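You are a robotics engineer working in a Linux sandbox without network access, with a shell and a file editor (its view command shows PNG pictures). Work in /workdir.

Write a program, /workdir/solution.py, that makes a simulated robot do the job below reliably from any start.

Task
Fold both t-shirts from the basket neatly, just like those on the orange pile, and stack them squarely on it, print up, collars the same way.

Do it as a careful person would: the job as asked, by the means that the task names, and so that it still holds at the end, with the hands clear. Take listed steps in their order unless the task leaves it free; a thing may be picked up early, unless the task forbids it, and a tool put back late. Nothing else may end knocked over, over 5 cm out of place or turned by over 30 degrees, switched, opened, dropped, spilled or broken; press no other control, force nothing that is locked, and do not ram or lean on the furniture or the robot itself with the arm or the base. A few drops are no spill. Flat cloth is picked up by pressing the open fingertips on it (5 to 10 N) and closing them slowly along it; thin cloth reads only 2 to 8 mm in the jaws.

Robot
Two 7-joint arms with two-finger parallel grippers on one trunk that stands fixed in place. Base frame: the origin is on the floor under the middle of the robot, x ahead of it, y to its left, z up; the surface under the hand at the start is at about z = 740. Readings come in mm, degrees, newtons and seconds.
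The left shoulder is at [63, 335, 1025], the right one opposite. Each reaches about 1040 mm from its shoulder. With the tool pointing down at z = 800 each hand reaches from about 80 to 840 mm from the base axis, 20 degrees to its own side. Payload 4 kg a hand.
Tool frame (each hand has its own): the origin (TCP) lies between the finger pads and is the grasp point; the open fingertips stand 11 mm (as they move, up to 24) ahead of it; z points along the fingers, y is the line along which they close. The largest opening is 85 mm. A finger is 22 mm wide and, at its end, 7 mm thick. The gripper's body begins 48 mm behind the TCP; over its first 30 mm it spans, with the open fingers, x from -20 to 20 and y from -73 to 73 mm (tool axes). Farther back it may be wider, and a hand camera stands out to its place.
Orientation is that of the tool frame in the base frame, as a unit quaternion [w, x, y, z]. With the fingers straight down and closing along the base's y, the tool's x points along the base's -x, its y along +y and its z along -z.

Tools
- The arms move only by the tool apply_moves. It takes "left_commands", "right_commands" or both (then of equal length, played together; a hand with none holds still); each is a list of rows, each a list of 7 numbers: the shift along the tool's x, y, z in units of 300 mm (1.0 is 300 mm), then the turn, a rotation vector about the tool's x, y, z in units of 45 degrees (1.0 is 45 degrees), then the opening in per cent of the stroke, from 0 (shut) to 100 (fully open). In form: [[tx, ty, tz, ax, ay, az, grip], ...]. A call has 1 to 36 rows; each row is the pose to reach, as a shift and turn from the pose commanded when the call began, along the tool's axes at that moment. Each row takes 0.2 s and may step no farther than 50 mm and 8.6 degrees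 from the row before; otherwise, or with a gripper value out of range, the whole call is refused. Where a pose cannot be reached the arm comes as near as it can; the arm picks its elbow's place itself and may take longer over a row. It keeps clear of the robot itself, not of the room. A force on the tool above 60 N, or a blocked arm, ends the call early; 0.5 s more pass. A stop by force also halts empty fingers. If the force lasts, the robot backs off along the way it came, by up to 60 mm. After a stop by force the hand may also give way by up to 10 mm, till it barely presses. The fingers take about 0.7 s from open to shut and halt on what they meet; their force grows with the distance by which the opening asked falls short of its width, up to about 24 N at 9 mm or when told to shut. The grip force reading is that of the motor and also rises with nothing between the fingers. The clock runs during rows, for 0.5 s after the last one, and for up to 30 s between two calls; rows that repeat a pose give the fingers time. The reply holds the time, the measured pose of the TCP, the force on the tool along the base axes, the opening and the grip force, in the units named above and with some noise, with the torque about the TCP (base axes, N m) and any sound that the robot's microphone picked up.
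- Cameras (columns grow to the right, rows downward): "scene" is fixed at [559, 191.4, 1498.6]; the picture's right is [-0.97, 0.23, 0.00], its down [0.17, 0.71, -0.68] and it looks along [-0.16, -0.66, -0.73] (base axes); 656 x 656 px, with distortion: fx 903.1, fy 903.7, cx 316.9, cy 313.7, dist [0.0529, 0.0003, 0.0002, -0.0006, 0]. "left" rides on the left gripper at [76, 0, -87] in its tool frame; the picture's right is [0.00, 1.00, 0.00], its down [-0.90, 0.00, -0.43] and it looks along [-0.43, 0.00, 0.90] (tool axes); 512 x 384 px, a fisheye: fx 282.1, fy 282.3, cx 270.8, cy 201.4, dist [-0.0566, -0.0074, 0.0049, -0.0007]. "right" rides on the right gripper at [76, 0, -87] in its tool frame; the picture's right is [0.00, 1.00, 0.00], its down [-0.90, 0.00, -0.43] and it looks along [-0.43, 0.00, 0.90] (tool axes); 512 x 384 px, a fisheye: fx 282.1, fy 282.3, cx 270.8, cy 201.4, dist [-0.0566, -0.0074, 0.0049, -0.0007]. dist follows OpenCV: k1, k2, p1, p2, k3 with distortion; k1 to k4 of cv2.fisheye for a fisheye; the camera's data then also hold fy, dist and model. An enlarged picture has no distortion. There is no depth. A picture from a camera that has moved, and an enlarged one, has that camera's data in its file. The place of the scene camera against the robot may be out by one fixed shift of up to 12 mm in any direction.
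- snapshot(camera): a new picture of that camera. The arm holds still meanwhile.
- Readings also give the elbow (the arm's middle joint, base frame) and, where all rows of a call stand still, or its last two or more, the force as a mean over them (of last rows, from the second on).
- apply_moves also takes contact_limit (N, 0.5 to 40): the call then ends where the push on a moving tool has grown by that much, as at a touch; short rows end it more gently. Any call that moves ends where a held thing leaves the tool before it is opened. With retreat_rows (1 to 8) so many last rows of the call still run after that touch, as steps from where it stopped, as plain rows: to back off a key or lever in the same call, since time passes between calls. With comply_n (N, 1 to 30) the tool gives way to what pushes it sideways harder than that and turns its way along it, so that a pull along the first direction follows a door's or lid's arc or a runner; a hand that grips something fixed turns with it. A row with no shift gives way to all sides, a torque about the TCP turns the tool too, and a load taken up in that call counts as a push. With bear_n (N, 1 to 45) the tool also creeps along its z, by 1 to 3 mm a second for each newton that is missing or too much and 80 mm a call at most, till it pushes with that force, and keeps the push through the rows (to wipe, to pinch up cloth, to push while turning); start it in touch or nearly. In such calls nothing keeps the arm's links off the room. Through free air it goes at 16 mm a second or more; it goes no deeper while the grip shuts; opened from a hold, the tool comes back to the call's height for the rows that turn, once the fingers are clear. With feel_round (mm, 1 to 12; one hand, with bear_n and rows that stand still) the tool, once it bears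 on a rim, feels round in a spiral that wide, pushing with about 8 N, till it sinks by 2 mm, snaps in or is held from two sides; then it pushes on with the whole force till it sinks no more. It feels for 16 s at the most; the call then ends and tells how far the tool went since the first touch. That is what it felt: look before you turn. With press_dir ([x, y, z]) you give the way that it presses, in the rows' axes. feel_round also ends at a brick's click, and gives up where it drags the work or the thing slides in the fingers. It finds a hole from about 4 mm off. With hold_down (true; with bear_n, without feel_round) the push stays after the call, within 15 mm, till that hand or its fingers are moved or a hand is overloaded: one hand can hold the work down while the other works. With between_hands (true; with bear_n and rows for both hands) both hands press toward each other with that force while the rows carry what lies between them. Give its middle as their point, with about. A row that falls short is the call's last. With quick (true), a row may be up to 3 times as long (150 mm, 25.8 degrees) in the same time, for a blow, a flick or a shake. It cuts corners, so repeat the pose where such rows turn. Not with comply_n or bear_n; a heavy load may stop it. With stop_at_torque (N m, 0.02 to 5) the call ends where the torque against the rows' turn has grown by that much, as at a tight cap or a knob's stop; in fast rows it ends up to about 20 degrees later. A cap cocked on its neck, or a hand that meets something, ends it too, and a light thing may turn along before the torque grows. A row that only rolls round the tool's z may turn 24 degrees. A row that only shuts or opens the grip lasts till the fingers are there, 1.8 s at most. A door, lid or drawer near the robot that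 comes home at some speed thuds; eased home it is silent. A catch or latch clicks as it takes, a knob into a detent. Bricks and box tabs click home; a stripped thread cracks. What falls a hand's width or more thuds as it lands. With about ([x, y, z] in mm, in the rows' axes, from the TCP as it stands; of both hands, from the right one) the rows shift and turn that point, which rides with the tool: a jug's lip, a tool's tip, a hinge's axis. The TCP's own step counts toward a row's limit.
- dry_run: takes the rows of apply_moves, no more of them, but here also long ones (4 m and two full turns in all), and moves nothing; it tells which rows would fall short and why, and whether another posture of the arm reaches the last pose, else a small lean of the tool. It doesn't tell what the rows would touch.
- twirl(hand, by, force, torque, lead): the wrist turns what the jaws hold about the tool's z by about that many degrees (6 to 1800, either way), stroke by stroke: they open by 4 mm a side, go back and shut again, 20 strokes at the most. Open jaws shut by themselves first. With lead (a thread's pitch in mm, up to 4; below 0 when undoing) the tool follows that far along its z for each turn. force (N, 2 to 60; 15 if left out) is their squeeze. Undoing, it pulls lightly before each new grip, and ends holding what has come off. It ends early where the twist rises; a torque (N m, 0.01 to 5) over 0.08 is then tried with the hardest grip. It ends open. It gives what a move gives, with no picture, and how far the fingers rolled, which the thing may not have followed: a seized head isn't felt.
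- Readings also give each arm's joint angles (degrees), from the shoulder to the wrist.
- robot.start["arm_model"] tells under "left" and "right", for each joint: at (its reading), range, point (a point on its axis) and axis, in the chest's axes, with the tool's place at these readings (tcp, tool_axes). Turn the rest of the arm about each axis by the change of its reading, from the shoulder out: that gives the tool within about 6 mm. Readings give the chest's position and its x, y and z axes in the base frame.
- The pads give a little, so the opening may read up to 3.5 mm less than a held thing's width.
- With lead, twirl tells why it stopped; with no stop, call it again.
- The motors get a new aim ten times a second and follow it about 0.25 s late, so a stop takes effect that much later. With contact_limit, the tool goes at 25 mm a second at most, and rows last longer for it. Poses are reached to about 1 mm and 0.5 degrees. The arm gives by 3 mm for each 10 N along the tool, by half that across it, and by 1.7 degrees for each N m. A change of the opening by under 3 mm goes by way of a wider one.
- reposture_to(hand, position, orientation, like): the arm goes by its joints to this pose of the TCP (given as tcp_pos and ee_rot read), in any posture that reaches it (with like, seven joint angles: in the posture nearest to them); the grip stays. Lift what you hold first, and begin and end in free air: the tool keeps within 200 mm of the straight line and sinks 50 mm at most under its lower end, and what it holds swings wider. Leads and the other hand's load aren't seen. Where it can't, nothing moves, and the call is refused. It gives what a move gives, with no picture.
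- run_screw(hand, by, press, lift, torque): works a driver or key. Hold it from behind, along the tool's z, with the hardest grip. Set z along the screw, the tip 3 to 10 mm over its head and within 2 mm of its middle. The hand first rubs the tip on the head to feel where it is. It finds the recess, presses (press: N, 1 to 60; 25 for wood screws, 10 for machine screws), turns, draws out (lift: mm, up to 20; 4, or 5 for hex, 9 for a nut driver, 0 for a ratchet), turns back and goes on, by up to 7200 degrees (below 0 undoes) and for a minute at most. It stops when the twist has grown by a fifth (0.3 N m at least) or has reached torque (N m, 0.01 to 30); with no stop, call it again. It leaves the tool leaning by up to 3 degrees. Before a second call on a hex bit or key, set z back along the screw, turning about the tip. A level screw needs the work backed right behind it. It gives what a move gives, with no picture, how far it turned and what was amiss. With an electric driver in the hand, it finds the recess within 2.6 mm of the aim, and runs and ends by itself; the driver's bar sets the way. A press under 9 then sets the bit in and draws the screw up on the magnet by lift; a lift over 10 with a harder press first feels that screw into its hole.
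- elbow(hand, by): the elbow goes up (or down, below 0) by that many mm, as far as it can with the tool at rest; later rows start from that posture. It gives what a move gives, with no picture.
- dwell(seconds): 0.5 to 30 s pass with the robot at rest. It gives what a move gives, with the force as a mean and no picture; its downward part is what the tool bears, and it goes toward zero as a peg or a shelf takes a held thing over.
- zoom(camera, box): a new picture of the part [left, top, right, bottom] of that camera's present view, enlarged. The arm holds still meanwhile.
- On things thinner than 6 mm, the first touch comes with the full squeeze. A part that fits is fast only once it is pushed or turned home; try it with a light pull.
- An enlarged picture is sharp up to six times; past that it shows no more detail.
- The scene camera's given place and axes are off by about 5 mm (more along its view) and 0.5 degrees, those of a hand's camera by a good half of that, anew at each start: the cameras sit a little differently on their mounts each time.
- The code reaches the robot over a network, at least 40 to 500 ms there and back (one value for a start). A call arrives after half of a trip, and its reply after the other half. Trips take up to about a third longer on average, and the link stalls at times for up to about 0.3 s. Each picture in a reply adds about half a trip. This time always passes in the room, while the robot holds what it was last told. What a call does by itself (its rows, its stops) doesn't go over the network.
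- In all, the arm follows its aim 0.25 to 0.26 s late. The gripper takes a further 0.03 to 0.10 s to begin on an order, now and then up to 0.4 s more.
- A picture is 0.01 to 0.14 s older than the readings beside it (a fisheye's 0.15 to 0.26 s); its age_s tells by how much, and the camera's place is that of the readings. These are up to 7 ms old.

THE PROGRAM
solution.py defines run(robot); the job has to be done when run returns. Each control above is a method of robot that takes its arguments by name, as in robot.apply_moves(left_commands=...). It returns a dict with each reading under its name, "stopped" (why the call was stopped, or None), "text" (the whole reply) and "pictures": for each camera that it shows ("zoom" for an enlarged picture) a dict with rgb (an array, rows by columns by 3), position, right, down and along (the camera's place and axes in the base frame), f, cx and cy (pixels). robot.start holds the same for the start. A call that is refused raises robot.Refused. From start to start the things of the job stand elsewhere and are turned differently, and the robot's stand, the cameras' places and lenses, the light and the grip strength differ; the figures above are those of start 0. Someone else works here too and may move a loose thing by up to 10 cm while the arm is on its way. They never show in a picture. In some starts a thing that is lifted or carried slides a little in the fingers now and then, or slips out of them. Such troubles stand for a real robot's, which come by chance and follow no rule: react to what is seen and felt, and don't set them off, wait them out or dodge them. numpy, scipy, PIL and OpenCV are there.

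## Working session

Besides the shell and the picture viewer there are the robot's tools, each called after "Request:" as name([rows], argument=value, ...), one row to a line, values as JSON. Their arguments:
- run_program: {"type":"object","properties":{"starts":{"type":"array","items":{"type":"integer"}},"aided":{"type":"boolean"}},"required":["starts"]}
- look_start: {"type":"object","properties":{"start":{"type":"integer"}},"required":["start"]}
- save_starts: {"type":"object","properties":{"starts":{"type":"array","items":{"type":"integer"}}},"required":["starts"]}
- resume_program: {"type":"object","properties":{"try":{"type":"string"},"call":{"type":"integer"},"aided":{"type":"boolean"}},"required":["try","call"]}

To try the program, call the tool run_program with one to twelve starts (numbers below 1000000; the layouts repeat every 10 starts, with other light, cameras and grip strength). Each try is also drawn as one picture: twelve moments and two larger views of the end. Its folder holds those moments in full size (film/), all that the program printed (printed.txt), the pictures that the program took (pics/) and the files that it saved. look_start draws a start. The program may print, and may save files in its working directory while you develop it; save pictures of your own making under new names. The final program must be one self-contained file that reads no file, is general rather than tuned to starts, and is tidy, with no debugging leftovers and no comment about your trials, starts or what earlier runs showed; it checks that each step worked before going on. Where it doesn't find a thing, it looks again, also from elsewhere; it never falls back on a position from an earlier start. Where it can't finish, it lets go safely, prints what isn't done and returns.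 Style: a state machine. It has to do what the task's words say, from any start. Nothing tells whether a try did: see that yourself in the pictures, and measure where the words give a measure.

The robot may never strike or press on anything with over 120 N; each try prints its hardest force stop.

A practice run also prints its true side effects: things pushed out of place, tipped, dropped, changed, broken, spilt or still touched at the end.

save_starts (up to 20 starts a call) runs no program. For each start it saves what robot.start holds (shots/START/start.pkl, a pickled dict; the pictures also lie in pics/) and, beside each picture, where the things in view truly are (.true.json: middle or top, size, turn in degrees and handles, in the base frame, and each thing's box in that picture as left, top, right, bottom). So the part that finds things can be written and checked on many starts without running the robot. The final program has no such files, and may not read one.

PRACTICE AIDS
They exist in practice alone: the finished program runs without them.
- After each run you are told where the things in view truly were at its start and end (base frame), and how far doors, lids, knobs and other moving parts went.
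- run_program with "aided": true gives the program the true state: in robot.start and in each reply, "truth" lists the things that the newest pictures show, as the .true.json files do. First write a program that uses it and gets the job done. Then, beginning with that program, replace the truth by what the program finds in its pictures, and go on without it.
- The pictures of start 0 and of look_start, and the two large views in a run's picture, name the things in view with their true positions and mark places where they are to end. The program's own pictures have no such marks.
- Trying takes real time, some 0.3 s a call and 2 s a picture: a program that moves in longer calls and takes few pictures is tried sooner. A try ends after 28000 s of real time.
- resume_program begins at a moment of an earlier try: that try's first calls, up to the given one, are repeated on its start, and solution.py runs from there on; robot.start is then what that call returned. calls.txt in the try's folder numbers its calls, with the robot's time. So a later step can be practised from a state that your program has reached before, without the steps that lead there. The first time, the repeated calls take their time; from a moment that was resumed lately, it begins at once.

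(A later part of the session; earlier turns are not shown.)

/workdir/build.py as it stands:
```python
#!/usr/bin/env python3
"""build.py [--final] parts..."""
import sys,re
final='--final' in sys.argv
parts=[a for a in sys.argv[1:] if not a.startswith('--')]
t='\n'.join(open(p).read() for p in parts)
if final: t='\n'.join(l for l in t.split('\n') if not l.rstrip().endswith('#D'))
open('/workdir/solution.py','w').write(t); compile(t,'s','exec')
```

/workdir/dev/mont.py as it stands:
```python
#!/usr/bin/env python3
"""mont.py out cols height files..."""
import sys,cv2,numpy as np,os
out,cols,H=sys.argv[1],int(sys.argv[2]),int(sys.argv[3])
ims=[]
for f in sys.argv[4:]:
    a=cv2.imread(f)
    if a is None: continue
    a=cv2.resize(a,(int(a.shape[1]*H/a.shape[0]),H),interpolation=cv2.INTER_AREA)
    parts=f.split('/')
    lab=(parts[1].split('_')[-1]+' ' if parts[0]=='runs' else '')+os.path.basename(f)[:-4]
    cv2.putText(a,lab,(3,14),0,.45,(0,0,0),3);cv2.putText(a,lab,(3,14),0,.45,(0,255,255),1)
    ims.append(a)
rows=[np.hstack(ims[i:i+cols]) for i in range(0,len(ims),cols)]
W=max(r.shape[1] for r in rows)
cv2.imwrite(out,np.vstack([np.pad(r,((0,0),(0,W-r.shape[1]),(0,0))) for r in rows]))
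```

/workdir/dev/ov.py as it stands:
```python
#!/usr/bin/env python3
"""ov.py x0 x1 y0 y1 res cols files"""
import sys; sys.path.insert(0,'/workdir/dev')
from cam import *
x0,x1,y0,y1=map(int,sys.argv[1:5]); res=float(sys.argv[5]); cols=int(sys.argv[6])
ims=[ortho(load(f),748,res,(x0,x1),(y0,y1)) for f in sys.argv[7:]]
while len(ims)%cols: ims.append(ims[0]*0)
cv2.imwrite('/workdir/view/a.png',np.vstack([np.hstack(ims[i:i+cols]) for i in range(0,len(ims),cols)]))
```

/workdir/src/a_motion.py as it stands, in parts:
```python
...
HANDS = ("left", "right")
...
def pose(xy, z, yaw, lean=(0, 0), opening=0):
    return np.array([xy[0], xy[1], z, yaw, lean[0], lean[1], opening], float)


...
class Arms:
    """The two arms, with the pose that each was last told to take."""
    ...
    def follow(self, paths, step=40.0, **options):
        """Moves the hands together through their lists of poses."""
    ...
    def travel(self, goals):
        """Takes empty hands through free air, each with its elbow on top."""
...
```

```bash
cd /workdir; cut -c1-300 runs/015_start5/printed.txt; python3 dev/mont.py view/a.png 5 300 $(ls runs/015_start5/pics/*.png | tail -n +2)
```

```text
  92.7: travel 3.0s/4 left [ 400.  280. 1000.    0.    0.    0.    0.] [  8.   7.   0. 104.   0.  70.  -8.] [5.9, 6.7, -2.5, 103.6, 0.3, 69.7, -8.6] 
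  98.0: travel 5.3s/6 right [ 400. -280. 1000.    0.    0.    0.    0.] [  8.   7.   0. 104.  -0.  70.  -8.] [10.9, 6.8, 3.1, 103.6, -0.3, 69.9, -7.7] 
0.05358073231495268 {'right': array([[ 483. , -253. ,  742. ,  -59.3,   -5.7,   10.2,    0. ],
       [ 483. , -247.1,  777.9,  -44.6,   -0.2,    4.8,    0. ],
       [ 483. , -230.2,  800. ,  -29.8,    4.8,    0.4,    0. ],
       [ 483. , -204.8,  815.1,  -15.1,    9.4,   -3.3,    0. ],
       [ 483. , -175. ,  821. ,   -0.3,   13.7,   -6.6,    0. ],
       [ 483. , -145.2,  817.1,   14.4,   17.9,   -9.5,    0. ],
       [ 483. , -119.8,  804. ,   29.2,   21.9,  -12.1,    0. ],
       [ 483. , -102.9,  783.9,   43.9,   25.8,  -14.6,    0. ],
       [ 483. ,  -97. ,  760. ,   58.7,   29.6,  -17. ,    0. ]]), 'left': array([[ 778. , -211. ,  742. ,  -14. ,   39.7,  -11. ,    0. ],
       [ 778. , -208.1,  767.2,  -10.5,   34. ,  -15.7,    0. ],
       [ 778. , -199.9,  776.8,   -7. ,   29.8,  -19.2,    0. ],
       [ 778. , -187.5,  783.4,   -3.5,   26.2,  -21.6,    0. ],
       [ 778. , -173. ,  786. ,   -0. ,   23.1,  -23.6,    0. ],
       [ 778. , -158.5,  784.4,    3.5,   20.3,  -25.5,    0. ],
       [ 778. , -146.1,  778.8,    7. ,   18. ,  -27.4,    0. ],
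       [ 778. , -137.9,  770.2,   10.5,   16.2,  -29.5,    0. ],
       [ 778. , -135. ,  760. ,   14. ,   14.9,  -31.9,    0. ]])}
  102.1: travel 4.1s/4 right [ 467.4 -262.   877.7  -59.3   -5.7   10.2   36. ] [  1.  27.   0. 101. -12.  58. -54.] [0.8, 27.3, -0.3, 100.9, -12.0, 57.8, -53.4] 
  106.4: travel 4.3s/4 left [ 774.4 -229.7  882.2  -14.    39.7  -11.    38. ] [ 45.  71.   0.  25.  25.  50. -41.] [45.0, 71.0, 1.1, 23.9, 23.4, 50.6, -40.2] 
  108.0: 5 rows 1.6s/2   | r [ 465.7 -263.6  764.2  -59.2   -6.    10.4] err [-1.7 -1.6 -1.5] o 36.2 F [ 0.2 -0.5 -1.1] | l [ 773.  -228.6  768.5  -14.1   39.8  -10.9] err [-1.4  1.1 -1.7] o 38.1 F [-0.2 -0.5 -0.3]
  109.4: 4 rows 1.4s/8   | r [ 466.8 -262.2  743.   -59.2   -5.4   10.2] err [-0.5 -0.2  0.3] o 36.2 F [-0.3  0.4  0. ] | l [ 775.2 -230.5  748.7  -14.1   40.   -10.9] err [ 0.9 -0.8  1.5] o 38.1 F [0.8 0.8 1.1]
  111.7: 9 rows 2.3s/17   | r [ 483.7 -252.5  752.4  -59.7   -5.7   10.1] err [0.7 0.5 0.4] o 3.7 F [0.2 0.  0.6] | l [ 777.5 -212.3  757.8  -13.9   39.6  -11. ] err [-0.5 -1.3  1.3] o 2.9 F [-0.8  0.4 -0.2]
  117.3: 24 rows 5.6s/48   | r [484.4 -96.6 760.3  59.   29.6 -17.1] err [1.4 0.4 0.3] o 3.7 F [0.2 0.5 0.4] | l [ 778.6 -135.7  758.5   14.    15.1  -32. ] err [ 0.6 -0.7 -1.5] o 2.9 F [0.8 0.1 0.4]
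  119.8: 8 rows 2.5s/15   | r [460.5 -84.4 860.8  58.8  29.6 -17. ] err [ 1.3 -1.7  0.5] o 40.1 F [ 0.3 -0.5  0.5] | l [ 771.1 -105.3  859.6   14.1   14.7  -32.2] err [0.9 3.5 0.5] o 40.3 F [-0.2  0.5  0.1]
  123.0: travel 3.2s/4 right [ 380. -300. 1000.    0.    0.    0.    0.] [  5.   4.   0. 107.  -0.  69.  -5.] [7.9, 3.5, 2.9, 107.1, 0.0, 69.2, -4.9] 
  125.6: travel 2.6s/3 left [ 520.  -81. 1060.    0.   12.    0.   85.] [ 46.  37.   0.  48.   9.  86. -46.] [46.4, 37.0, 0.1, 48.3, 8.7, 86.3, -46.3] 
  126.8: 1 rows 1.2s/2   | l [ 520.1  -81.  1060.2    0.    12.     0. ] err [0.1 0.  0.2] o 85.3 F [-0.2  0.4 -0.4]
TRUTH [[810.0, 76.0, 743.0], [813.0, -110.0, 759.0], [493.0, -35.0, 759.0], [489.0, 149.0, 751.0]] [390.0, -77.0, 742.0] 0.7 773.0 [[482.0, 147.0, 759.0], [397.0, -155.0, 753.0], [811.0, -148.0, 751.0], [810.0, 76.0, 743.0]] real 130
0.008409645592689686 {'left': array([[483. ,  91. , 742. , 419.3,  -1.3,  -2.3,   0. ],
       [483. ,  85.1, 777.9, 404.6,   3. ,   0.3,   0. ],
       [483. ,  68.2, 800. , 389.8,   7.2,   2.6,   0. ],
       [483. ,  42.8, 815.1, 375.1,  11.4,   4.6,   0. ],
       [483. ,  13. , 821. , 360.3,  15.6,   6.3,   0. ],
       [483. , -16.8, 817.1, 345.6,  19.8,   7.7,   0. ],
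       [483. , -42.2, 804. , 330.8,  24.2,   8.5,   0. ],
       [483. , -59.1, 783.9, 316.1,  28.5,  10.1,   0. ],
       [483. , -65. , 760. , 301.3,  32.1,  12.7,   0. ]]), 'right': array([[778. ,  49. , 742. , 374. ,  19.7,   5.1,   0. ],
       [778. ,  46.1, 767.2, 370.5,  17.7,   8.7,   0. ],
       [778. ,  37.9, 776.8, 367. ,  15.6,  11.8,   0. ],
       [778. ,  25.5, 783.4, 363.5,  13.6,  14.5,   0. ],
       [778. ,  11. , 786. , 360. ,  11.5,  17.2,   0. ],
       [778. ,  -3.5, 784.4, 356.5,   9.6,  20.1,   0. ],
       [778. , -15.9, 778.8, 353. ,   8. ,  23.2,   0. ],
       [778. , -24.1, 770.2, 349.5,   6.9,  26.1,   0. ],
       [778. , -27. , 760. , 346. ,   6.3,  28.9,   0. ]])}
  130.5: travel 3.7s/4 left [467.5 100.1 876.2 419.3  -1.3  -2.3  36. ] [ 28.  30.   0.  95.  -3.  55. -85.] [28.7, 29.8, 1.7, 95.2, -3.9, 54.9, -84.4] 
  135.2: travel 4.7s/6 right [773.9  67.6 878.8 374.   19.7   5.1  38. ] [ 32.  68.   0.  20.   6.  72. -18.] [31.7, 68.5, 1.8, 19.3, 4.5, 72.8, -17.9] 
  136.8: 5 rows 1.6s/6   | l [466.5  99.7 761.3 419.4  -1.4  -2. ] err [-1.  -0.5 -2.8] o 36.3 F [ 0.3 -0.7 -1. ] | r [773.1  67.5 768.4 374.   19.8   4.9] err [-0.8 -0.1  1.6] o 38.0 F [-0.5  0.6  0.1]
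  138.2: 4 rows 1.4s/9   | l [467.7 101.1 741.8 419.3  -1.   -2.6] err [0.2 1.  0.7] o 36.3 F [-0.1  0.3  0.6] | r [774.2  68.3 744.9 374.   19.8   4.9] err [0.3 0.7 1.1] o 38.0 F [0.6 0.3 1.5]
  141.1: 9 rows 2.9s/28   | l [482.4  90.5 751.9 419.4  -1.2  -2.1] err [-0.6 -0.5  1.2] o 3.7 F [-0.7 -0.1  0.2] | r [777.8  49.4 753.1 374.   19.5   5.4] err [-0.2  0.4 -0.7] o 3.3 F [-0.4  0.3 -0.5]
  146.6: 24 rows 5.5s/55   | l [484.6 -64.  760.2 301.3  31.9  12.9] err [1.6 1.  0.2] o 3.2 F [ 0.5 -0.4  0.3] | r [777.5 -27.2 758.4 346.1   6.1  28.9] err [-0.5 -0.2 -1.6] o 3.3 F [ 0.2 -0.8  0.4]
  149.3: 8 rows 2.7s/20   | l [460.4 -80.5 862.  301.2  32.3   9.5] err [ 1.8 -2.2  1.7] o 39.8 F [-0.6  0.2  0. ] | r [772.9 -54.5 862.7 346.2   6.3  30. ] err [ 1.5 -0.9  1.2] o 40.3 F [-0.1 -1.1 -0.2]
  152.6: travel 3.3s/3 left [ 380.  300. 1000.    0.    0.    0.    0.] [  5.   4.   0. 107.   0.  69.  -5.] [11.3, 3.5, 6.6, 107.3, -0.4, 69.2, -4.6] 
  155.3: travel 2.7s/3 right [ 520.  -81. 1060.    0.   12.    0.   85.] [ 33.  21.   0.  75.   7.  74. -34.] [31.9, 21.0, -0.5, 74.6, 6.7, 74.4, -33.5] 
  156.5: 1 rows 1.2s/2   | r [ 519.8  -81.3 1060.1    0.    11.8    0. ] err [-0.2 -0.3  0.1] o 85.1 F [ 0.9 -0.2  0.2]
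TRUTH [[802.0, -53.0, 759.0], [807.0, -122.0, 756.0], [484.0, -39.0, 753.0], [513.0, -104.0, 789.0]] [382.0, -82.0, 742.0] 0.48 789.0 [[381.0, -12.0, 743.0], [389.0, -163.0, 748.0], [808.0, -156.0, 743.0], [808.0, 1.0, 745.0]] real 276
```

View /workdir/view/a.png

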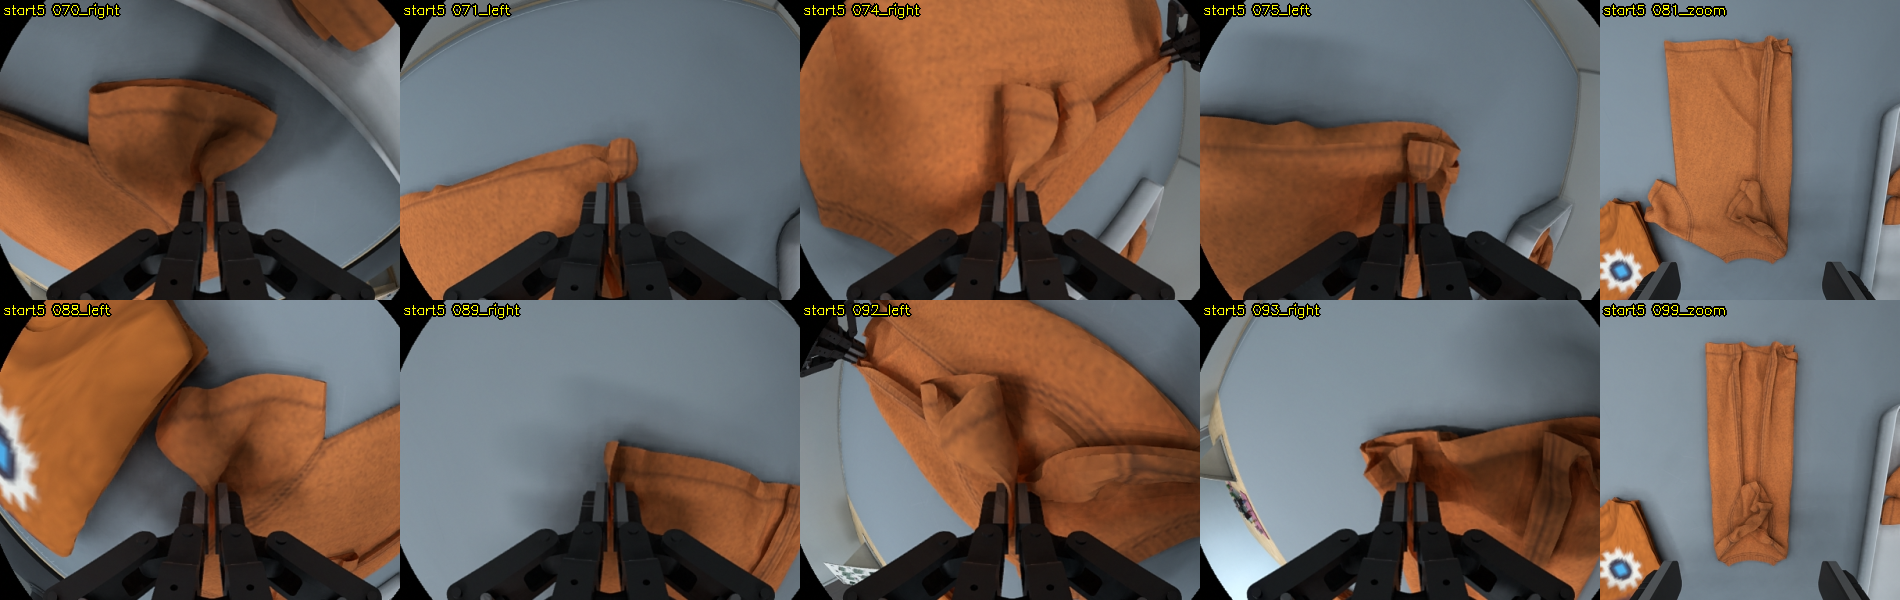

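```bash
cd /workdir; python3 dev/ov.py 300 900 -300 200 .9 3 runs/015_start5/pics/081_zoom.png runs/015_start5/pics/099_zoom.png runs/014_start5/pics/110_zoom.png
```

```text
(no output)
```

View /workdir/view/a.png

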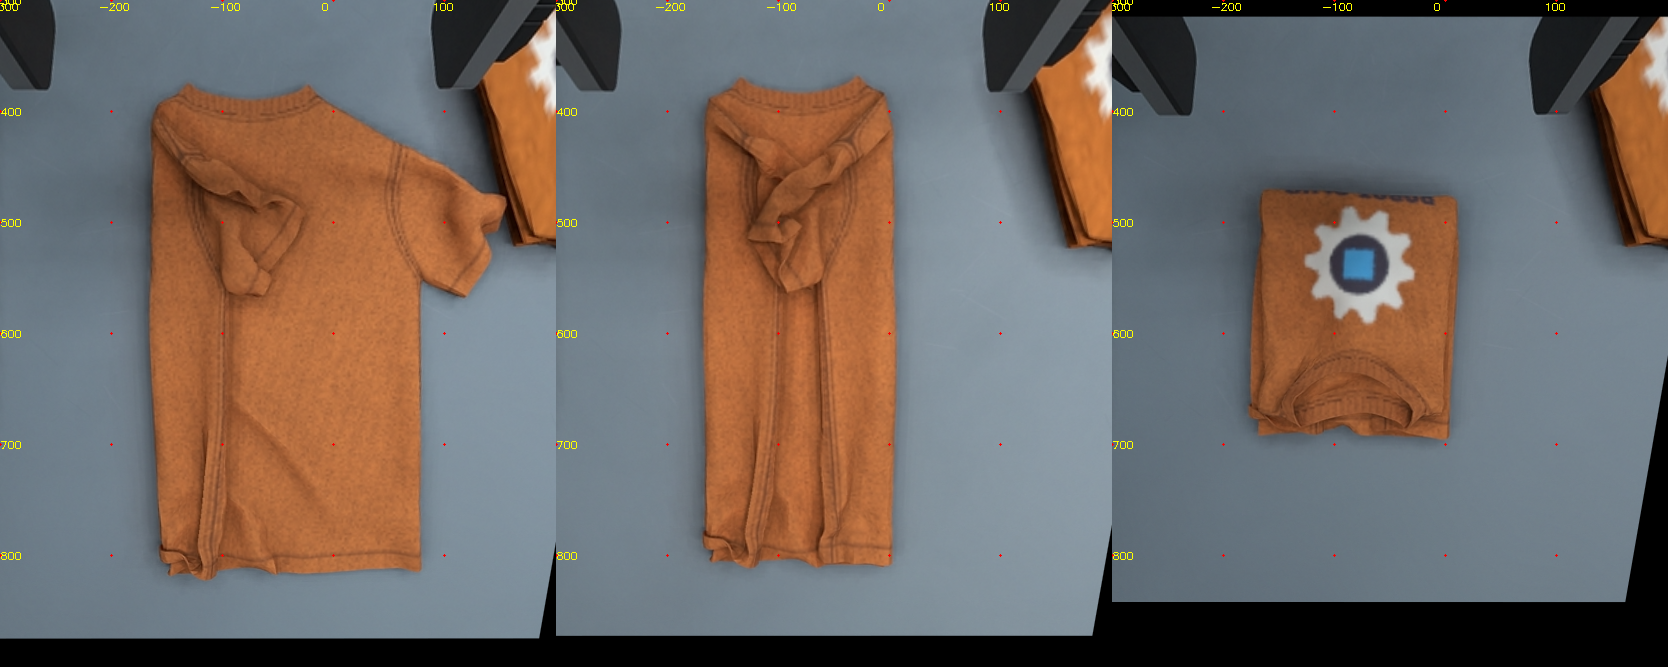

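```bash
cd /workdir
cat > dev/f4.py <<'E'
def run(robot):
    A = Arms(robot)
    print(time.ctime())
    p = A.aim["right"].copy(); q = A.aim["left"].copy()
    p[:3] = [max(p[0], 380), -300, 1080]; q[:3] = [420, 250, 1080]
    A.follow(dict(right=[p], left=[q]))
    A.travel(dict(left=pose((460, 270), 1180, 0, (18, 0), 85), right=pose((480, -330), 1180, 0, (18, 0), 85)))
    for h in HANDS:
        robot.snapshot(camera=h)
        r = robot.zoom(camera=h, box=[90, 0, 450, 290])
    import json; json.dump(r["truth"], open("truth.json", "w"))
    A.travel(dict(right=pose((520, -70), 1200, 0, (20, 0), 85)))
    robot.snapshot(camera="right")
    r = robot.zoom(camera="right", box=[90, 0, 450, 290])
    robot.zoom(camera="right", box=[120, 0, 420, 290])
    json.dump(r["truth"], open("truth.json", "w"))
    print(time.ctime())
E
python3 build.py src/a_motion.py dev/f4.py
```

```text
(no output)
```

Request:
run_program(starts=[0,1,2,3,4,5,6,7,8,9,10,11], aided=true)

```text
start 0: the program ran to its end; ended at 27 s after 11 calls; force stops 0; side effects: none; picture: runs/016_start0/film.png
truly, at the start (base frame, mm): orange t-shirt middle [575.0, -460.0, 770.0], its own corners (two of the hem, then the upper outer ends) [[557.0, -452.0, 745.0], [591.0, -511.0, 745.0], [612.0, -548.0, 749.0], [510.0, -386.0, 745.0]], the middle of its top edge [574.0, -575.0, 745.0], 24% lying open; orange t-shirt middle [336.0, -465.0, 766.0], its own corners (two of the hem, then the upper outer ends) [[388.0, -459.0, 749.0], [369.0, -467.0, 746.0], [299.0, -407.0, 745.0], [420.0, -545.0, 745.0]], the middle of its top edge [287.0, -509.0, 746.0], 22% lying open; shirt basket middle [460.0, -475.0, 765.0], turned -91.0 degrees; folded orange t-shirt middle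 [386.0, 256.0, 771.0], turned -66.0 degrees; folded orange t-shirt middle [393.0, 263.0, 750.0], turned -68.0 degrees
truly, at the end (base frame, mm): orange t-shirt middle [575.0, -460.0, 770.0], its own corners (two of the hem, then the upper outer ends) [[557.0, -452.0, 745.0], [591.0, -511.0, 745.0], [612.0, -548.0, 749.0], [510.0, -386.0, 745.0]], the middle of its top edge [574.0, -575.0, 745.0], 24% lying open; orange t-shirt middle [336.0, -465.0, 766.0], its own corners (two of the hem, then the upper outer ends) [[388.0, -459.0, 749.0], [369.0, -467.0, 746.0], [299.0, -407.0, 745.0], [420.0, -545.0, 745.0]], the middle of its top edge [287.0, -509.0, 746.0], 22% lying open; folded orange t-shirt middle [386.0, 256.0, 771.0], turned -66.0 degrees
Tue Dec 22 14:50:58 2026
  3.8: 7 rows 3.8s/4   | r [ 401.8 -300.7 1079.2 -180.     0.1   -0.1] err [-0.4 -0.7 -0.8] o 85.1 F [0.1 0.3 0. ] | l [ 419.9  250.2 1080.4 -179.9    0.    -0.1] err [-0.1  0.2  0.4] o 85.6 F [-0.1 -0.1  0.2]
  13.4: travel 9.6s/9 left [ 460.  270. 1180.    0.   18.    0.   85.] [ 11.  -1.  -0.  82.   4.  82. -11.] [4.5, -0.8, -6.5, 81.3, 3.3, 81.9, -10.8] 
  23.0: travel 9.6s/9 right [ 480. -330. 1180.    0.   18.    0.   85.] [ 0.  1.  0. 80. -0. 81. -0.] [21.6, 0.2, 21.9, 80.3, 0.0, 81.3, 0.3] 
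  26.3: travel 3.3s/2 right [ 520.  -70. 1200.    0.   20.    0.   85.] [ 37.  18.   0.  56.  12.  90. -35.] [37.4, 18.3, 0.9, 55.2, 11.6, 90.4, -34.7] 
Tue Dec 22 14:51:34 2026

start 1: the program ran to its end; ended at 27 s after 11 calls; force stops 0; side effects: none; picture: runs/016_start1/film.png
truly, at the start (base frame, mm): orange t-shirt middle [719.0, -410.0, 770.0], its own corners (two of the hem, then the upper outer ends) [[702.0, -402.0, 745.0], [736.0, -460.0, 745.0], [757.0, -497.0, 749.0], [654.0, -336.0, 745.0]], the middle of its top edge [719.0, -525.0, 745.0], 24% lying open; orange t-shirt middle [480.0, -415.0, 766.0], its own corners (two of the hem, then the upper outer ends) [[532.0, -409.0, 749.0], [513.0, -417.0, 746.0], [443.0, -357.0, 745.0], [564.0, -494.0, 745.0]], the middle of its top edge [432.0, -459.0, 746.0], 23% lying open; shirt basket middle [605.0, -424.0, 765.0], turned -91.0 degrees
truly, at the end (base frame, mm): orange t-shirt middle [719.0, -410.0, 770.0], its own corners (two of the hem, then the upper outer ends) [[702.0, -402.0, 745.0], [736.0, -460.0, 745.0], [757.0, -497.0, 749.0], [654.0, -336.0, 745.0]], the middle of its top edge [719.0, -525.0, 745.0], 24% lying open; orange t-shirt middle [480.0, -415.0, 766.0], its own corners (two of the hem, then the upper outer ends) [[532.0, -409.0, 749.0], [513.0, -417.0, 746.0], [443.0, -357.0, 745.0], [564.0, -494.0, 745.0]], the middle of its top edge [432.0, -459.0, 746.0], 23% lying open; folded orange t-shirt middle [521.0, 285.0, 771.0], turned -68.0 degrees
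Tue Dec 22 14:50:55 2026
  2.3: 8 rows 2.3s/2   | r [ 380.5 -299.6 1079.6 -180.    -0.2    0. ] err [ 0.5  0.4 -0.4] o 85.2 F [ 0.2  0.4 -0.6] | l [ 419.1  250.5 1082.2 -180.     0.    -0.2] err [-0.9  0.5  2.2] o 85.1 F [ 1.5  1.  -0.2]
  12.4: travel 10.1s/9 left [ 460.  270. 1180.    0.   18.    0.   85.] [ 11.  -1.  -0.  82.   4.  82. -11.] [28.3, -1.5, 16.7, 81.9, 4.0, 81.9, -11.3] 
  20.6: travel 8.2s/9 right [ 480. -330. 1180.    0.   18.    0.   85.] [ 0.  1.  0. 80. -0. 81. -0.] [-11.9, 1.4, -11.8, 79.2, 0.1, 81.5, 0.2] 
  25.3: travel 4.7s/3 right [ 520.  -70. 1200.    0.   20.    0.   85.] [ 37.  18.   0.  56.  12.  90. -35.] [36.3, 18.4, -1.0, 55.2, 12.2, 90.4, -35.3] 
Tue Dec 22 14:51:30 2026

start 2: the program ran to its end; ended at 27 s after 11 calls; force stops 0; side effects: none; picture: runs/016_start2/film.png
truly, at the start (base frame, mm): orange t-shirt middle [732.0, -304.0, 770.0], its own corners (two of the hem, then the upper outer ends) [[715.0, -297.0, 745.0], [750.0, -355.0, 745.0], [772.0, -391.0, 749.0], [665.0, -232.0, 745.0]], the middle of its top edge [734.0, -419.0, 745.0], 24% lying open; orange t-shirt middle [493.0, -315.0, 766.0], its own corners (two of the hem, then the upper outer ends) [[545.0, -308.0, 749.0], [526.0, -316.0, 746.0], [455.0, -258.0, 745.0], [579.0, -392.0, 745.0]], the middle of its top edge [446.0, -360.0, 746.0], 23% lying open; shirt basket middle [618.0, -322.0, 765.0], turned -89.0 degrees; folded orange t-shirt middle [520.0, 342.0, 771.0], turned -69.0 degrees
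truly, at the end (base frame, mm): orange t-shirt middle [732.0, -304.0, 770.0], its own corners (two of the hem, then the upper outer ends) [[715.0, -297.0, 745.0], [750.0, -355.0, 745.0], [772.0, -391.0, 749.0], [665.0, -232.0, 745.0]], the middle of its top edge [734.0, -419.0, 745.0], 24% lying open; orange t-shirt middle [493.0, -315.0, 766.0], its own corners (two of the hem, then the upper outer ends) [[545.0, -308.0, 749.0], [526.0, -316.0, 746.0], [455.0, -258.0, 745.0], [579.0, -392.0, 745.0]], the middle of its top edge [446.0, -360.0, 746.0], 23% lying open; folded orange t-shirt middle [520.0, 342.0, 771.0], turned -69.0 degrees
Tue Dec 22 14:50:56 2026
  2.9: 7 rows 2.9s/3   | r [ 380.8 -299.6 1080.1 -180.    -0.1    0.1] err [0.8 0.4 0.1] o 85.2 F [-0.2  0.3 -0.1] | l [ 418.3  250.4 1079.7 -180.     0.     0. ] err [-1.7  0.4 -0.3] o 85.5 F [-0.7 -0.3 -0.1]
  12.7: travel 9.8s/8 left [ 460.  270. 1180.    0.   18.    0.   85.] [ 11.  -1.  -0.  82.   4.  82. -11.] [2.7, -0.6, -8.4, 81.2, 3.5, 81.9, -11.3] 
  20.9: travel 8.2s/8 right [ 480. -330. 1180.    0.   18.    0.   85.] [ 0.  1.  0. 80. -0. 81. -0.] [-16.9, 1.5, -17.3, 79.1, 0.6, 81.6, -0.5] 
  26.0: travel 5.1s/3 right [ 520.  -70. 1200.    0.   20.    0.   85.] [ 37.  18.   0.  56.  12.  90. -35.] [36.4, 18.1, -0.9, 55.6, 12.3, 90.0, -35.4] 
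Tue Dec 22 14:51:31 2026

start 3: the program ran to its end; ended at 30 s after 11 calls; force stops 0; side effects: none; picture: runs/016_start3/film.png
truly, at the start (base frame, mm): orange t-shirt middle [633.0, -411.0, 770.0], its own corners (two of the hem, then the upper outer ends) [[616.0, -403.0, 745.0], [650.0, -461.0, 745.0], [672.0, -498.0, 749.0], [568.0, -337.0, 745.0]], the middle of its top edge [634.0, -526.0, 745.0], 24% lying open; orange t-shirt middle [394.0, -418.0, 766.0], its own corners (two of the hem, then the upper outer ends) [[446.0, -411.0, 749.0], [427.0, -419.0, 746.0], [357.0, -360.0, 745.0], [479.0, -496.0, 745.0]], the middle of its top edge [346.0, -462.0, 746.0], 22% lying open; shirt basket middle [519.0, -426.0, 765.0], turned -90.0 degrees; folded orange t-shirt middle [423.0, 188.0, 771.0], turned -93.0 degrees
truly, at the end (base frame, mm): orange t-shirt middle [633.0, -411.0, 770.0], its own corners (two of the hem, then the upper outer ends) [[616.0, -403.0, 745.0], [650.0, -461.0, 745.0], [672.0, -498.0, 749.0], [568.0, -337.0, 745.0]], the middle of its top edge [634.0, -526.0, 745.0], 24% lying open; orange t-shirt middle [394.0, -418.0, 766.0], its own corners (two of the hem, then the upper outer ends) [[446.0, -411.0, 749.0], [427.0, -419.0, 746.0], [357.0, -360.0, 745.0], [479.0, -496.0, 745.0]], the middle of its top edge [346.0, -462.0, 746.0], 22% lying open; folded orange t-shirt middle [423.0, 188.0, 771.0], turned -93.0 degrees
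Tue Dec 22 14:50:09 2026
  3.3: 9 rows 3.3s/3   | r [ 392.9 -300.6 1079.8 -179.9    0.    -0.1] err [-2.1 -0.6 -0.2] o 85.1 F [-0.3 -0.7  0.2] | l [ 419.   250.2 1079.6 -179.9    0.1   -0.2] err [-1.   0.2 -0.4] o 85.1 F [ 0.7 -0.1 -0.3]
  13.2: travel 9.9s/8 left [ 460.  270. 1180.    0.   18.    0.   85.] [ 11.  -1.  -0.  82.   4.  82. -11.] [9.8, -1.0, -1.4, 81.6, 3.5, 81.7, -10.9] 
  23.0: travel 9.8s/10 right [ 480. -330. 1180.    0.   18.    0.   85.] [ 0.  1.  0. 80. -0. 81. -0.] [15.4, 0.7, 15.9, 79.8, -0.3, 81.7, 0.3] 
  28.0: travel 5.0s/4 right [ 520.  -70. 1200.    0.   20.    0.   85.] [ 37.  18.   0.  56.  12.  90. -35.] [36.8, 18.2, 0.1, 55.5, 11.9, 90.1, -35.1] 
Tue Dec 22 14:50:52 2026

start 4: the program ran to its end; ended at 29 s after 11 calls; force stops 0; side effects: none; picture: runs/016_start4/film.png
truly, at the start (base frame, mm): orange t-shirt middle [676.0, -356.0, 770.0], its own corners (two of the hem, then the upper outer ends) [[658.0, -349.0, 745.0], [693.0, -407.0, 745.0], [715.0, -443.0, 749.0], [609.0, -284.0, 745.0]], the middle of its top edge [677.0, -471.0, 745.0], 24% lying open; orange t-shirt middle [437.0, -366.0, 766.0], its own corners (two of the hem, then the upper outer ends) [[489.0, -359.0, 749.0], [470.0, -367.0, 746.0], [399.0, -309.0, 745.0], [522.0, -444.0, 745.0]], the middle of its top edge [389.0, -410.0, 746.0], 23% lying open; shirt basket middle [561.0, -373.0, 765.0], turned -90.0 degrees
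truly, at the end (base frame, mm): orange t-shirt middle [676.0, -356.0, 770.0], its own corners (two of the hem, then the upper outer ends) [[658.0, -349.0, 745.0], [693.0, -407.0, 745.0], [715.0, -443.0, 749.0], [609.0, -284.0, 745.0]], the middle of its top edge [677.0, -471.0, 745.0], 24% lying open; orange t-shirt middle [437.0, -366.0, 766.0], its own corners (two of the hem, then the upper outer ends) [[489.0, -359.0, 749.0], [470.0, -367.0, 746.0], [399.0, -309.0, 745.0], [522.0, -444.0, 745.0]], the middle of its top edge [389.0, -410.0, 746.0], 23% lying open; folded orange t-shirt middle [490.0, 315.0, 771.0], turned -88.0 degrees
Tue Dec 22 14:50:10 2026
  3.1: 8 rows 3.1s/3   | r [ 379.  -298.5 1080.2 -180.     0.     0. ] err [-1.   1.5  0.2] o 85.4 F [-0.4  0.4  0.1] | l [ 420.5  247.4 1079.5 -180.     0.     0. ] err [ 0.5 -2.6 -0.5] o 84.9 F [ 0.1 -0.4  0.3]
  13.9: travel 10.8s/9 left [ 460.  270. 1180.    0.   18.    0.   85.] [ 11.  -1.  -0.  82.   4.  82. -11.] [22.2, -1.1, 10.6, 81.6, 4.0, 82.1, -11.3] 
  22.7: travel 8.8s/10 right [ 480. -330. 1180.    0.   18.    0.   85.] [ 0.  1.  0. 80. -0. 81. -0.] [-1.3, 0.9, -1.3, 79.7, 0.2, 81.4, -0.1] 
  27.5: travel 4.8s/4 right [ 520.  -70. 1200.    0.   20.    0.   85.] [ 37.  18.   0.  56.  12.  90. -35.] [35.7, 18.4, -1.7, 55.0, 12.4, 90.6, -35.4] 
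Tue Dec 22 14:50:55 2026

start 5: the program ran to its end; ended at 27 s after 11 calls; force stops 0; side effects: none; picture: runs/016_start5/film.png
truly, at the start (base frame, mm): orange t-shirt middle [571.0, -463.0, 770.0], its own corners (two of the hem, then the upper outer ends) [[553.0, -455.0, 745.0], [587.0, -514.0, 745.0], [609.0, -550.0, 749.0], [505.0, -390.0, 745.0]], the middle of its top edge [571.0, -578.0, 745.0], 24% lying open; orange t-shirt middle [332.0, -470.0, 766.0], its own corners (two of the hem, then the upper outer ends) [[383.0, -464.0, 749.0], [364.0, -472.0, 746.0], [294.0, -413.0, 745.0], [416.0, -549.0, 745.0]], the middle of its top edge [284.0, -515.0, 746.0], 23% lying open; shirt basket middle [456.0, -479.0, 765.0], turned -90.0 degrees; folded orange t-shirt middle [407.0, 216.0, 771.0], turned -70.0 degrees; folded orange t-shirt middle [416.0, 225.0, 750.0], turned -72.0 degrees
truly, at the end (base frame, mm): orange t-shirt middle [571.0, -463.0, 770.0], its own corners (two of the hem, then the upper outer ends) [[553.0, -455.0, 745.0], [587.0, -514.0, 745.0], [609.0, -550.0, 749.0], [505.0, -390.0, 745.0]], the middle of its top edge [571.0, -578.0, 745.0], 24% lying open; orange t-shirt middle [332.0, -470.0, 766.0], its own corners (two of the hem, then the upper outer ends) [[383.0, -464.0, 749.0], [364.0, -472.0, 746.0], [294.0, -413.0, 745.0], [416.0, -549.0, 745.0]], the middle of its top edge [284.0, -515.0, 746.0], 23% lying open; folded orange t-shirt middle [407.0, 216.0, 771.0], turned -70.0 degrees
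Tue Dec 22 14:50:09 2026
  4.8: 8 rows 4.8s/4   | r [ 380.8 -300.7 1079.6 -180.     0.     0. ] err [ 0.8 -0.7 -0.4] o 85.2 F [0.2 0.3 0.1] | l [ 419.1  246.7 1077.8 -179.9    0.     0. ] err [-0.9 -3.3 -2.2] o 85.1 F [1.4 0.4 0.3]
  15.2: travel 10.4s/9 left [ 460.  270. 1180.    0.   18.    0.   85.] [ 11.  -1.  -0.  82.   4.  82. -11.] [9.3, -1.0, -1.7, 81.5, 3.4, 81.8, -10.9] 
  23.5: travel 8.3s/9 right [ 480. -330. 1180.    0.   18.    0.   85.] [ 0.  1.  0. 80. -0. 81. -0.] [17.2, 0.5, 18.0, 80.0, -0.6, 81.6, 0.9] 
  26.4: travel 2.9s/3 right [ 520.  -70. 1200.    0.   20.    0.   85.] [ 37.  18.   0.  56.  12.  90. -35.] [36.8, 18.3, 0.0, 55.3, 11.9, 90.3, -35.0] 
Tue Dec 22 14:50:48 2026

start 6: the program ran to its end; ended at 26 s after 11 calls; force stops 0; side effects: none; picture: runs/016_start6/film.png
truly, at the start (base frame, mm): orange t-shirt middle [631.0, -410.0, 770.0], its own corners (two of the hem, then the upper outer ends) [[614.0, -403.0, 745.0], [648.0, -461.0, 745.0], [669.0, -498.0, 749.0], [566.0, -337.0, 745.0]], the middle of its top edge [631.0, -525.0, 745.0], 24% lying open; orange t-shirt middle [392.0, -416.0, 766.0], its own corners (two of the hem, then the upper outer ends) [[444.0, -410.0, 749.0], [425.0, -418.0, 746.0], [355.0, -359.0, 745.0], [477.0, -495.0, 745.0]], the middle of its top edge [344.0, -460.0, 746.0], 23% lying open; shirt basket middle [517.0, -425.0, 765.0], turned -90.0 degrees
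truly, at the end (base frame, mm): orange t-shirt middle [631.0, -410.0, 770.0], its own corners (two of the hem, then the upper outer ends) [[614.0, -403.0, 745.0], [648.0, -461.0, 745.0], [669.0, -498.0, 749.0], [566.0, -337.0, 745.0]], the middle of its top edge [631.0, -525.0, 745.0], 24% lying open; orange t-shirt middle [392.0, -416.0, 766.0], its own corners (two of the hem, then the upper outer ends) [[444.0, -410.0, 749.0], [425.0, -418.0, 746.0], [355.0, -359.0, 745.0], [477.0, -495.0, 745.0]], the middle of its top edge [344.0, -460.0, 746.0], 23% lying open; folded orange t-shirt middle [457.0, 284.0, 771.0], turned -75.0 degrees
Tue Dec 22 14:50:09 2026
  3.1: 10 rows 3.1s/3   | r [ 410.4 -299.  1080.4 -179.9    0.     0. ] err [0.2 1.  0.4] o 85.1 F [ 0.  -0.2 -0.5] | l [ 419.6  248.6 1080.3 -179.9    0.1   -0.1] err [-0.4 -1.4  0.3] o 84.8 F [0.8 0.2 0.2]
  12.8: travel 9.7s/8 left [ 460.  270. 1180.    0.   18.    0.   85.] [ 11.  -1.  -0.  82.   4.  82. -11.] [3.5, -0.8, -7.7, 81.3, 3.6, 81.8, -10.9] 
  22.4: travel 9.6s/11 right [ 480. -330. 1180.    0.   18.    0.   85.] [ 0.  1.  0. 80. -0. 81. -0.] [24.3, 0.4, 25.0, 80.1, -0.3, 81.7, 0.4] 
  25.8: travel 3.4s/3 right [ 520.  -70. 1200.    0.   20.    0.   85.] [ 37.  18.   0.  56.  12.  90. -35.] [36.8, 18.3, 0.3, 55.3, 11.5, 90.3, -34.7] 
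Tue Dec 22 14:50:50 2026

start 7: the program ran to its end; ended at 27 s after 11 calls; force stops 0; side effects: none; picture: runs/016_start7/film.png
truly, at the start (base frame, mm): orange t-shirt middle [576.0, -352.0, 770.0], its own corners (two of the hem, then the upper outer ends) [[558.0, -345.0, 745.0], [593.0, -403.0, 745.0], [615.0, -439.0, 749.0], [510.0, -279.0, 745.0]], the middle of its top edge [577.0, -467.0, 745.0], 24% lying open; orange t-shirt middle [337.0, -360.0, 766.0], its own corners (two of the hem, then the upper outer ends) [[389.0, -354.0, 749.0], [370.0, -362.0, 746.0], [300.0, -303.0, 745.0], [422.0, -439.0, 745.0]], the middle of its top edge [289.0, -405.0, 746.0], 23% lying open; shirt basket middle [462.0, -368.0, 765.0], turned -90.0 degrees
truly, at the end (base frame, mm): orange t-shirt middle [576.0, -352.0, 770.0], its own corners (two of the hem, then the upper outer ends) [[558.0, -345.0, 745.0], [593.0, -403.0, 745.0], [615.0, -439.0, 749.0], [510.0, -279.0, 745.0]], the middle of its top edge [577.0, -467.0, 745.0], 24% lying open; orange t-shirt middle [337.0, -360.0, 766.0], its own corners (two of the hem, then the upper outer ends) [[389.0, -354.0, 749.0], [370.0, -362.0, 746.0], [300.0, -303.0, 745.0], [422.0, -439.0, 745.0]], the middle of its top edge [289.0, -405.0, 746.0], 23% lying open; folded orange t-shirt middle [354.0, 250.0, 771.0], turned -84.0 degrees
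Tue Dec 22 14:50:56 2026
  3.2: 9 rows 3.2s/3   | r [ 379.2 -299.2 1078.8 -180.     0.     0. ] err [-0.8  0.8 -1.2] o 85.4 F [ 0.5 -0.1  0.1] | l [ 420.   249.9 1080.1 -180.     0.     0. ] err [ 0.  -0.1  0.1] o 85.4 F [ 0.3  0.3 -0.4]
  13.8: travel 10.6s/9 left [ 460.  270. 1180.    0.   18.    0.   85.] [ 11.  -1.  -0.  82.   4.  82. -11.] [23.0, -1.5, 11.3, 82.0, 3.9, 81.6, -11.3] 
  22.6: travel 8.8s/9 right [ 480. -330. 1180.    0.   18.    0.   85.] [ 0.  1.  0. 80. -0. 81. -0.] [-20.8, 1.7, -21.0, 79.0, 0.3, 81.5, -0.1] 
  26.8: travel 4.2s/3 right [ 520.  -70. 1200.    0.   20.    0.   85.] [ 37.  18.   0.  56.  12.  90. -35.] [35.9, 18.6, -1.5, 54.7, 12.4, 90.9, -35.5] 
Tue Dec 22 14:51:31 2026

start 8: the program ran to its end; ended at 25 s after 11 calls; force stops 0; side effects: none; picture: runs/016_start8/film.png
truly, at the start (base frame, mm): orange t-shirt middle [726.0, -406.0, 770.0], its own corners (two of the hem, then the upper outer ends) [[708.0, -399.0, 745.0], [743.0, -457.0, 745.0], [765.0, -493.0, 749.0], [659.0, -334.0, 745.0]], the middle of its top edge [728.0, -521.0, 745.0], 24% lying open; orange t-shirt middle [487.0, -417.0, 766.0], its own corners (two of the hem, then the upper outer ends) [[539.0, -410.0, 749.0], [520.0, -418.0, 746.0], [449.0, -360.0, 745.0], [573.0, -494.0, 745.0]], the middle of its top edge [440.0, -462.0, 746.0], 22% lying open; shirt basket middle [612.0, -424.0, 765.0], turned -89.0 degrees; folded orange t-shirt middle [517.0, 270.0, 771.0], turned -79.0 degrees
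truly, at the end (base frame, mm): orange t-shirt middle [726.0, -406.0, 770.0], its own corners (two of the hem, then the upper outer ends) [[708.0, -399.0, 745.0], [743.0, -457.0, 745.0], [765.0, -493.0, 749.0], [659.0, -334.0, 745.0]], the middle of its top edge [728.0, -521.0, 745.0], 24% lying open; orange t-shirt middle [487.0, -417.0, 766.0], its own corners (two of the hem, then the upper outer ends) [[539.0, -410.0, 749.0], [520.0, -418.0, 746.0], [449.0, -360.0, 745.0], [573.0, -494.0, 745.0]], the middle of its top edge [440.0, -462.0, 746.0], 22% lying open; folded orange t-shirt middle [517.0, 270.0, 771.0], turned -79.0 degrees
Tue Dec 22 14:50:59 2026
  2.8: 7 rows 2.8s/3   | r [ 444.  -300.9 1080.2 -179.9    0.     0. ] err [-0.7 -0.9  0.2] o 85.2 F [0.1 0.4 0.1] | l [ 420.8  249.3 1078.8 -180.     0.     0. ] err [ 0.8 -0.7 -1.2] o 85.1 F [0.4 0.1 0.5]
  12.6: travel 9.8s/9 left [ 460.  270. 1180.    0.   18.    0.   85.] [ 11.  -1.  -0.  82.   4.  82. -11.] [22.0, -1.3, 10.5, 81.8, 3.7, 81.8, -11.1] 
  21.9: travel 9.3s/9 right [ 480. -330. 1180.    0.   18.    0.   85.] [ 0.  1.  0. 80. -0. 81. -0.] [15.7, 0.5, 16.2, 80.1, -0.3, 81.5, 0.3] 
  24.9: travel 3.0s/2 right [ 520.  -70. 1200.    0.   20.    0.   85.] [ 37.  18.   0.  56.  12.  90. -35.] [37.1, 18.2, 0.7, 55.3, 11.6, 90.3, -34.8] 
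Tue Dec 22 14:51:32 2026

start 9: the program ran to its end; ended at 25 s after 11 calls; force stops 0; side effects: none; picture: runs/016_start9/film.png
truly, at the start (base frame, mm): orange t-shirt middle [728.0, -306.0, 770.0], its own corners (two of the hem, then the upper outer ends) [[711.0, -299.0, 745.0], [746.0, -357.0, 745.0], [767.0, -393.0, 749.0], [662.0, -234.0, 745.0]], the middle of its top edge [730.0, -421.0, 745.0], 24% lying open; orange t-shirt middle [489.0, -316.0, 766.0], its own corners (two of the hem, then the upper outer ends) [[541.0, -309.0, 749.0], [522.0, -317.0, 746.0], [452.0, -259.0, 745.0], [575.0, -394.0, 745.0]], the middle of its top edge [442.0, -361.0, 746.0], 23% lying open; shirt basket middle [614.0, -323.0, 765.0], turned -90.0 degrees
truly, at the end (base frame, mm): orange t-shirt middle [728.0, -306.0, 770.0], its own corners (two of the hem, then the upper outer ends) [[711.0, -299.0, 745.0], [746.0, -357.0, 745.0], [767.0, -393.0, 749.0], [662.0, -234.0, 745.0]], the middle of its top edge [730.0, -421.0, 745.0], 24% lying open; orange t-shirt middle [489.0, -316.0, 766.0], its own corners (two of the hem, then the upper outer ends) [[541.0, -309.0, 749.0], [522.0, -317.0, 746.0], [452.0, -259.0, 745.0], [575.0, -394.0, 745.0]], the middle of its top edge [442.0, -361.0, 746.0], 23% lying open
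Tue Dec 22 14:50:09 2026
  2.2: 7 rows 2.2s/2   | r [ 379.5 -299.6 1079.  -180.     0.     0. ] err [-0.5  0.4 -1. ] o 85.2 F [ 0.   0.7 -0.1] | l [ 418.3  248.9 1078.4 -180.     0.    -0.1] err [-1.7 -1.1 -1.6] o 85.2 F [-0.5  0.6 -0.6]
  12.1: travel 9.9s/9 left [ 460.  270. 1180.    0.   18.    0.   85.] [ 11.  -1.  -0.  82.   4.  82. -11.] [17.2, -1.1, 5.9, 81.6, 3.6, 81.9, -11.3] 
  19.8: travel 7.7s/9 right [ 480. -330. 1180.    0.   18.    0.   85.] [ 0.  1.  0. 80. -0. 81. -0.] [-12.2, 1.3, -12.2, 79.2, 0.1, 81.6, 0.2] 
  23.9: travel 4.1s/3 right [ 520.  -70. 1200.    0.   20.    0.   85.] [ 37.  18.   0.  56.  12.  90. -35.] [35.4, 18.4, -2.3, 55.1, 12.6, 90.5, -35.7] 
Tue Dec 22 14:50:48 2026

start 10: the program ran to its end; ended at 26 s after 11 calls; force stops 0; side effects: none; picture: runs/016_start10/film.png
truly, at the start (base frame, mm): orange t-shirt middle [575.0, -460.0, 770.0], its own corners (two of the hem, then the upper outer ends) [[557.0, -452.0, 745.0], [591.0, -511.0, 745.0], [612.0, -548.0, 749.0], [510.0, -386.0, 745.0]], the middle of its top edge [574.0, -575.0, 745.0], 24% lying open; orange t-shirt middle [336.0, -465.0, 766.0], its own corners (two of the hem, then the upper outer ends) [[388.0, -459.0, 749.0], [369.0, -467.0, 746.0], [299.0, -407.0, 745.0], [420.0, -545.0, 745.0]], the middle of its top edge [287.0, -509.0, 746.0], 22% lying open; shirt basket middle [460.0, -475.0, 765.0], turned -91.0 degrees; folded orange t-shirt middle [386.0, 256.0, 771.0], turned -66.0 degrees
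truly, at the end (base frame, mm): orange t-shirt middle [575.0, -460.0, 770.0], its own corners (two of the hem, then the upper outer ends) [[557.0, -452.0, 745.0], [591.0, -511.0, 745.0], [612.0, -548.0, 749.0], [510.0, -386.0, 745.0]], the middle of its top edge [574.0, -575.0, 745.0], 24% lying open; orange t-shirt middle [336.0, -465.0, 766.0], its own corners (two of the hem, then the upper outer ends) [[388.0, -459.0, 749.0], [369.0, -467.0, 746.0], [299.0, -407.0, 745.0], [420.0, -545.0, 745.0]], the middle of its top edge [287.0, -509.0, 746.0], 22% lying open; folded orange t-shirt middle [386.0, 256.0, 771.0], turned -66.0 degrees
Tue Dec 22 14:50:09 2026
  3.9: 8 rows 3.9s/4   | r [ 387.6 -299.8 1079.9 -180.     0.    -0.1] err [-0.9  0.2 -0.1] o 85.1 F [0.  0.8 0.6] | l [ 418.8  250.  1080.  -179.9    0.    -0.1] err [-1.2 -0.   0. ] o 85.2 F [-0.1  0.9  0.1]
  13.7: travel 9.8s/8 left [ 460.  270. 1180.    0.   18.    0.   85.] [ 11.  -1.  -0.  82.   4.  82. -11.] [19.9, -1.1, 8.4, 81.6, 3.8, 82.0, -11.4] 
  23.2: travel 9.5s/10 right [ 480. -330. 1180.    0.   18.    0.   85.] [ 0.  1.  0. 80. -0. 81. -0.] [24.9, 0.4, 25.7, 80.1, -0.6, 81.7, 0.8] 
  26.1: travel 2.9s/4 right [ 520.  -70. 1200.    0.   20.    0.   85.] [ 37.  18.   0.  56.  12.  90. -35.] [37.6, 18.3, 1.3, 55.1, 11.4, 90.5, -34.8] 
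Tue Dec 22 14:50:53 2026

start 11: the program ran to its end; ended at 28 s after 11 calls; force stops 0; side effects: none; picture: runs/016_start11/film.png
truly, at the start (base frame, mm): orange t-shirt middle [719.0, -409.0, 770.0], its own corners (two of the hem, then the upper outer ends) [[702.0, -401.0, 745.0], [736.0, -460.0, 745.0], [757.0, -497.0, 749.0], [654.0, -336.0, 745.0]], the middle of its top edge [719.0, -524.0, 745.0], 24% lying open; orange t-shirt middle [480.0, -415.0, 766.0], its own corners (two of the hem, then the upper outer ends) [[532.0, -409.0, 749.0], [513.0, -417.0, 746.0], [444.0, -357.0, 745.0], [564.0, -494.0, 745.0]], the middle of its top edge [432.0, -459.0, 746.0], 23% lying open; shirt basket middle [605.0, -424.0, 765.0], turned -91.0 degrees
truly, at the end (base frame, mm): orange t-shirt middle [719.0, -409.0, 770.0], its own corners (two of the hem, then the upper outer ends) [[702.0, -401.0, 745.0], [736.0, -460.0, 745.0], [757.0, -497.0, 749.0], [654.0, -336.0, 745.0]], the middle of its top edge [719.0, -524.0, 745.0], 24% lying open; orange t-shirt middle [480.0, -415.0, 766.0], its own corners (two of the hem, then the upper outer ends) [[532.0, -409.0, 749.0], [513.0, -417.0, 746.0], [444.0, -357.0, 745.0], [564.0, -494.0, 745.0]], the middle of its top edge [432.0, -459.0, 746.0], 23% lying open; folded orange t-shirt middle [520.0, 285.0, 771.0], turned -68.0 degrees
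Tue Dec 22 14:50:58 2026
  3.0: 8 rows 3.0s/3   | r [ 379.9 -299.6 1079.9 -180.     0.     0. ] err [-0.1  0.4 -0.1] o 85.3 F [ 0.5 -0.2  0.5] | l [ 420.9  249.4 1079.6 -180.     0.     0. ] err [ 0.9 -0.6 -0.4] o 85.2 F [-0.2  0.4 -0.1]
  13.8: travel 10.8s/9 left [ 460.  270. 1180.    0.   18.    0.   85.] [ 11.  -1.  -0.  82.   4.  82. -11.] [28.4, -1.7, 16.8, 82.1, 3.9, 81.7, -11.5] 
  22.2: travel 8.4s/8 right [ 480. -330. 1180.    0.   18.    0.   85.] [ 0.  1.  0. 80. -0. 81. -0.] [-15.6, 1.5, -16.0, 79.0, 0.6, 81.6, -0.4] 
  26.9: travel 4.7s/3 right [ 520.  -70. 1200.    0.   20.    0.   85.] [ 37.  18.   0.  56.  12.  90. -35.] [36.2, 18.5, -0.9, 55.0, 12.1, 90.6, -35.1] 
Tue Dec 22 14:51:34 2026
```

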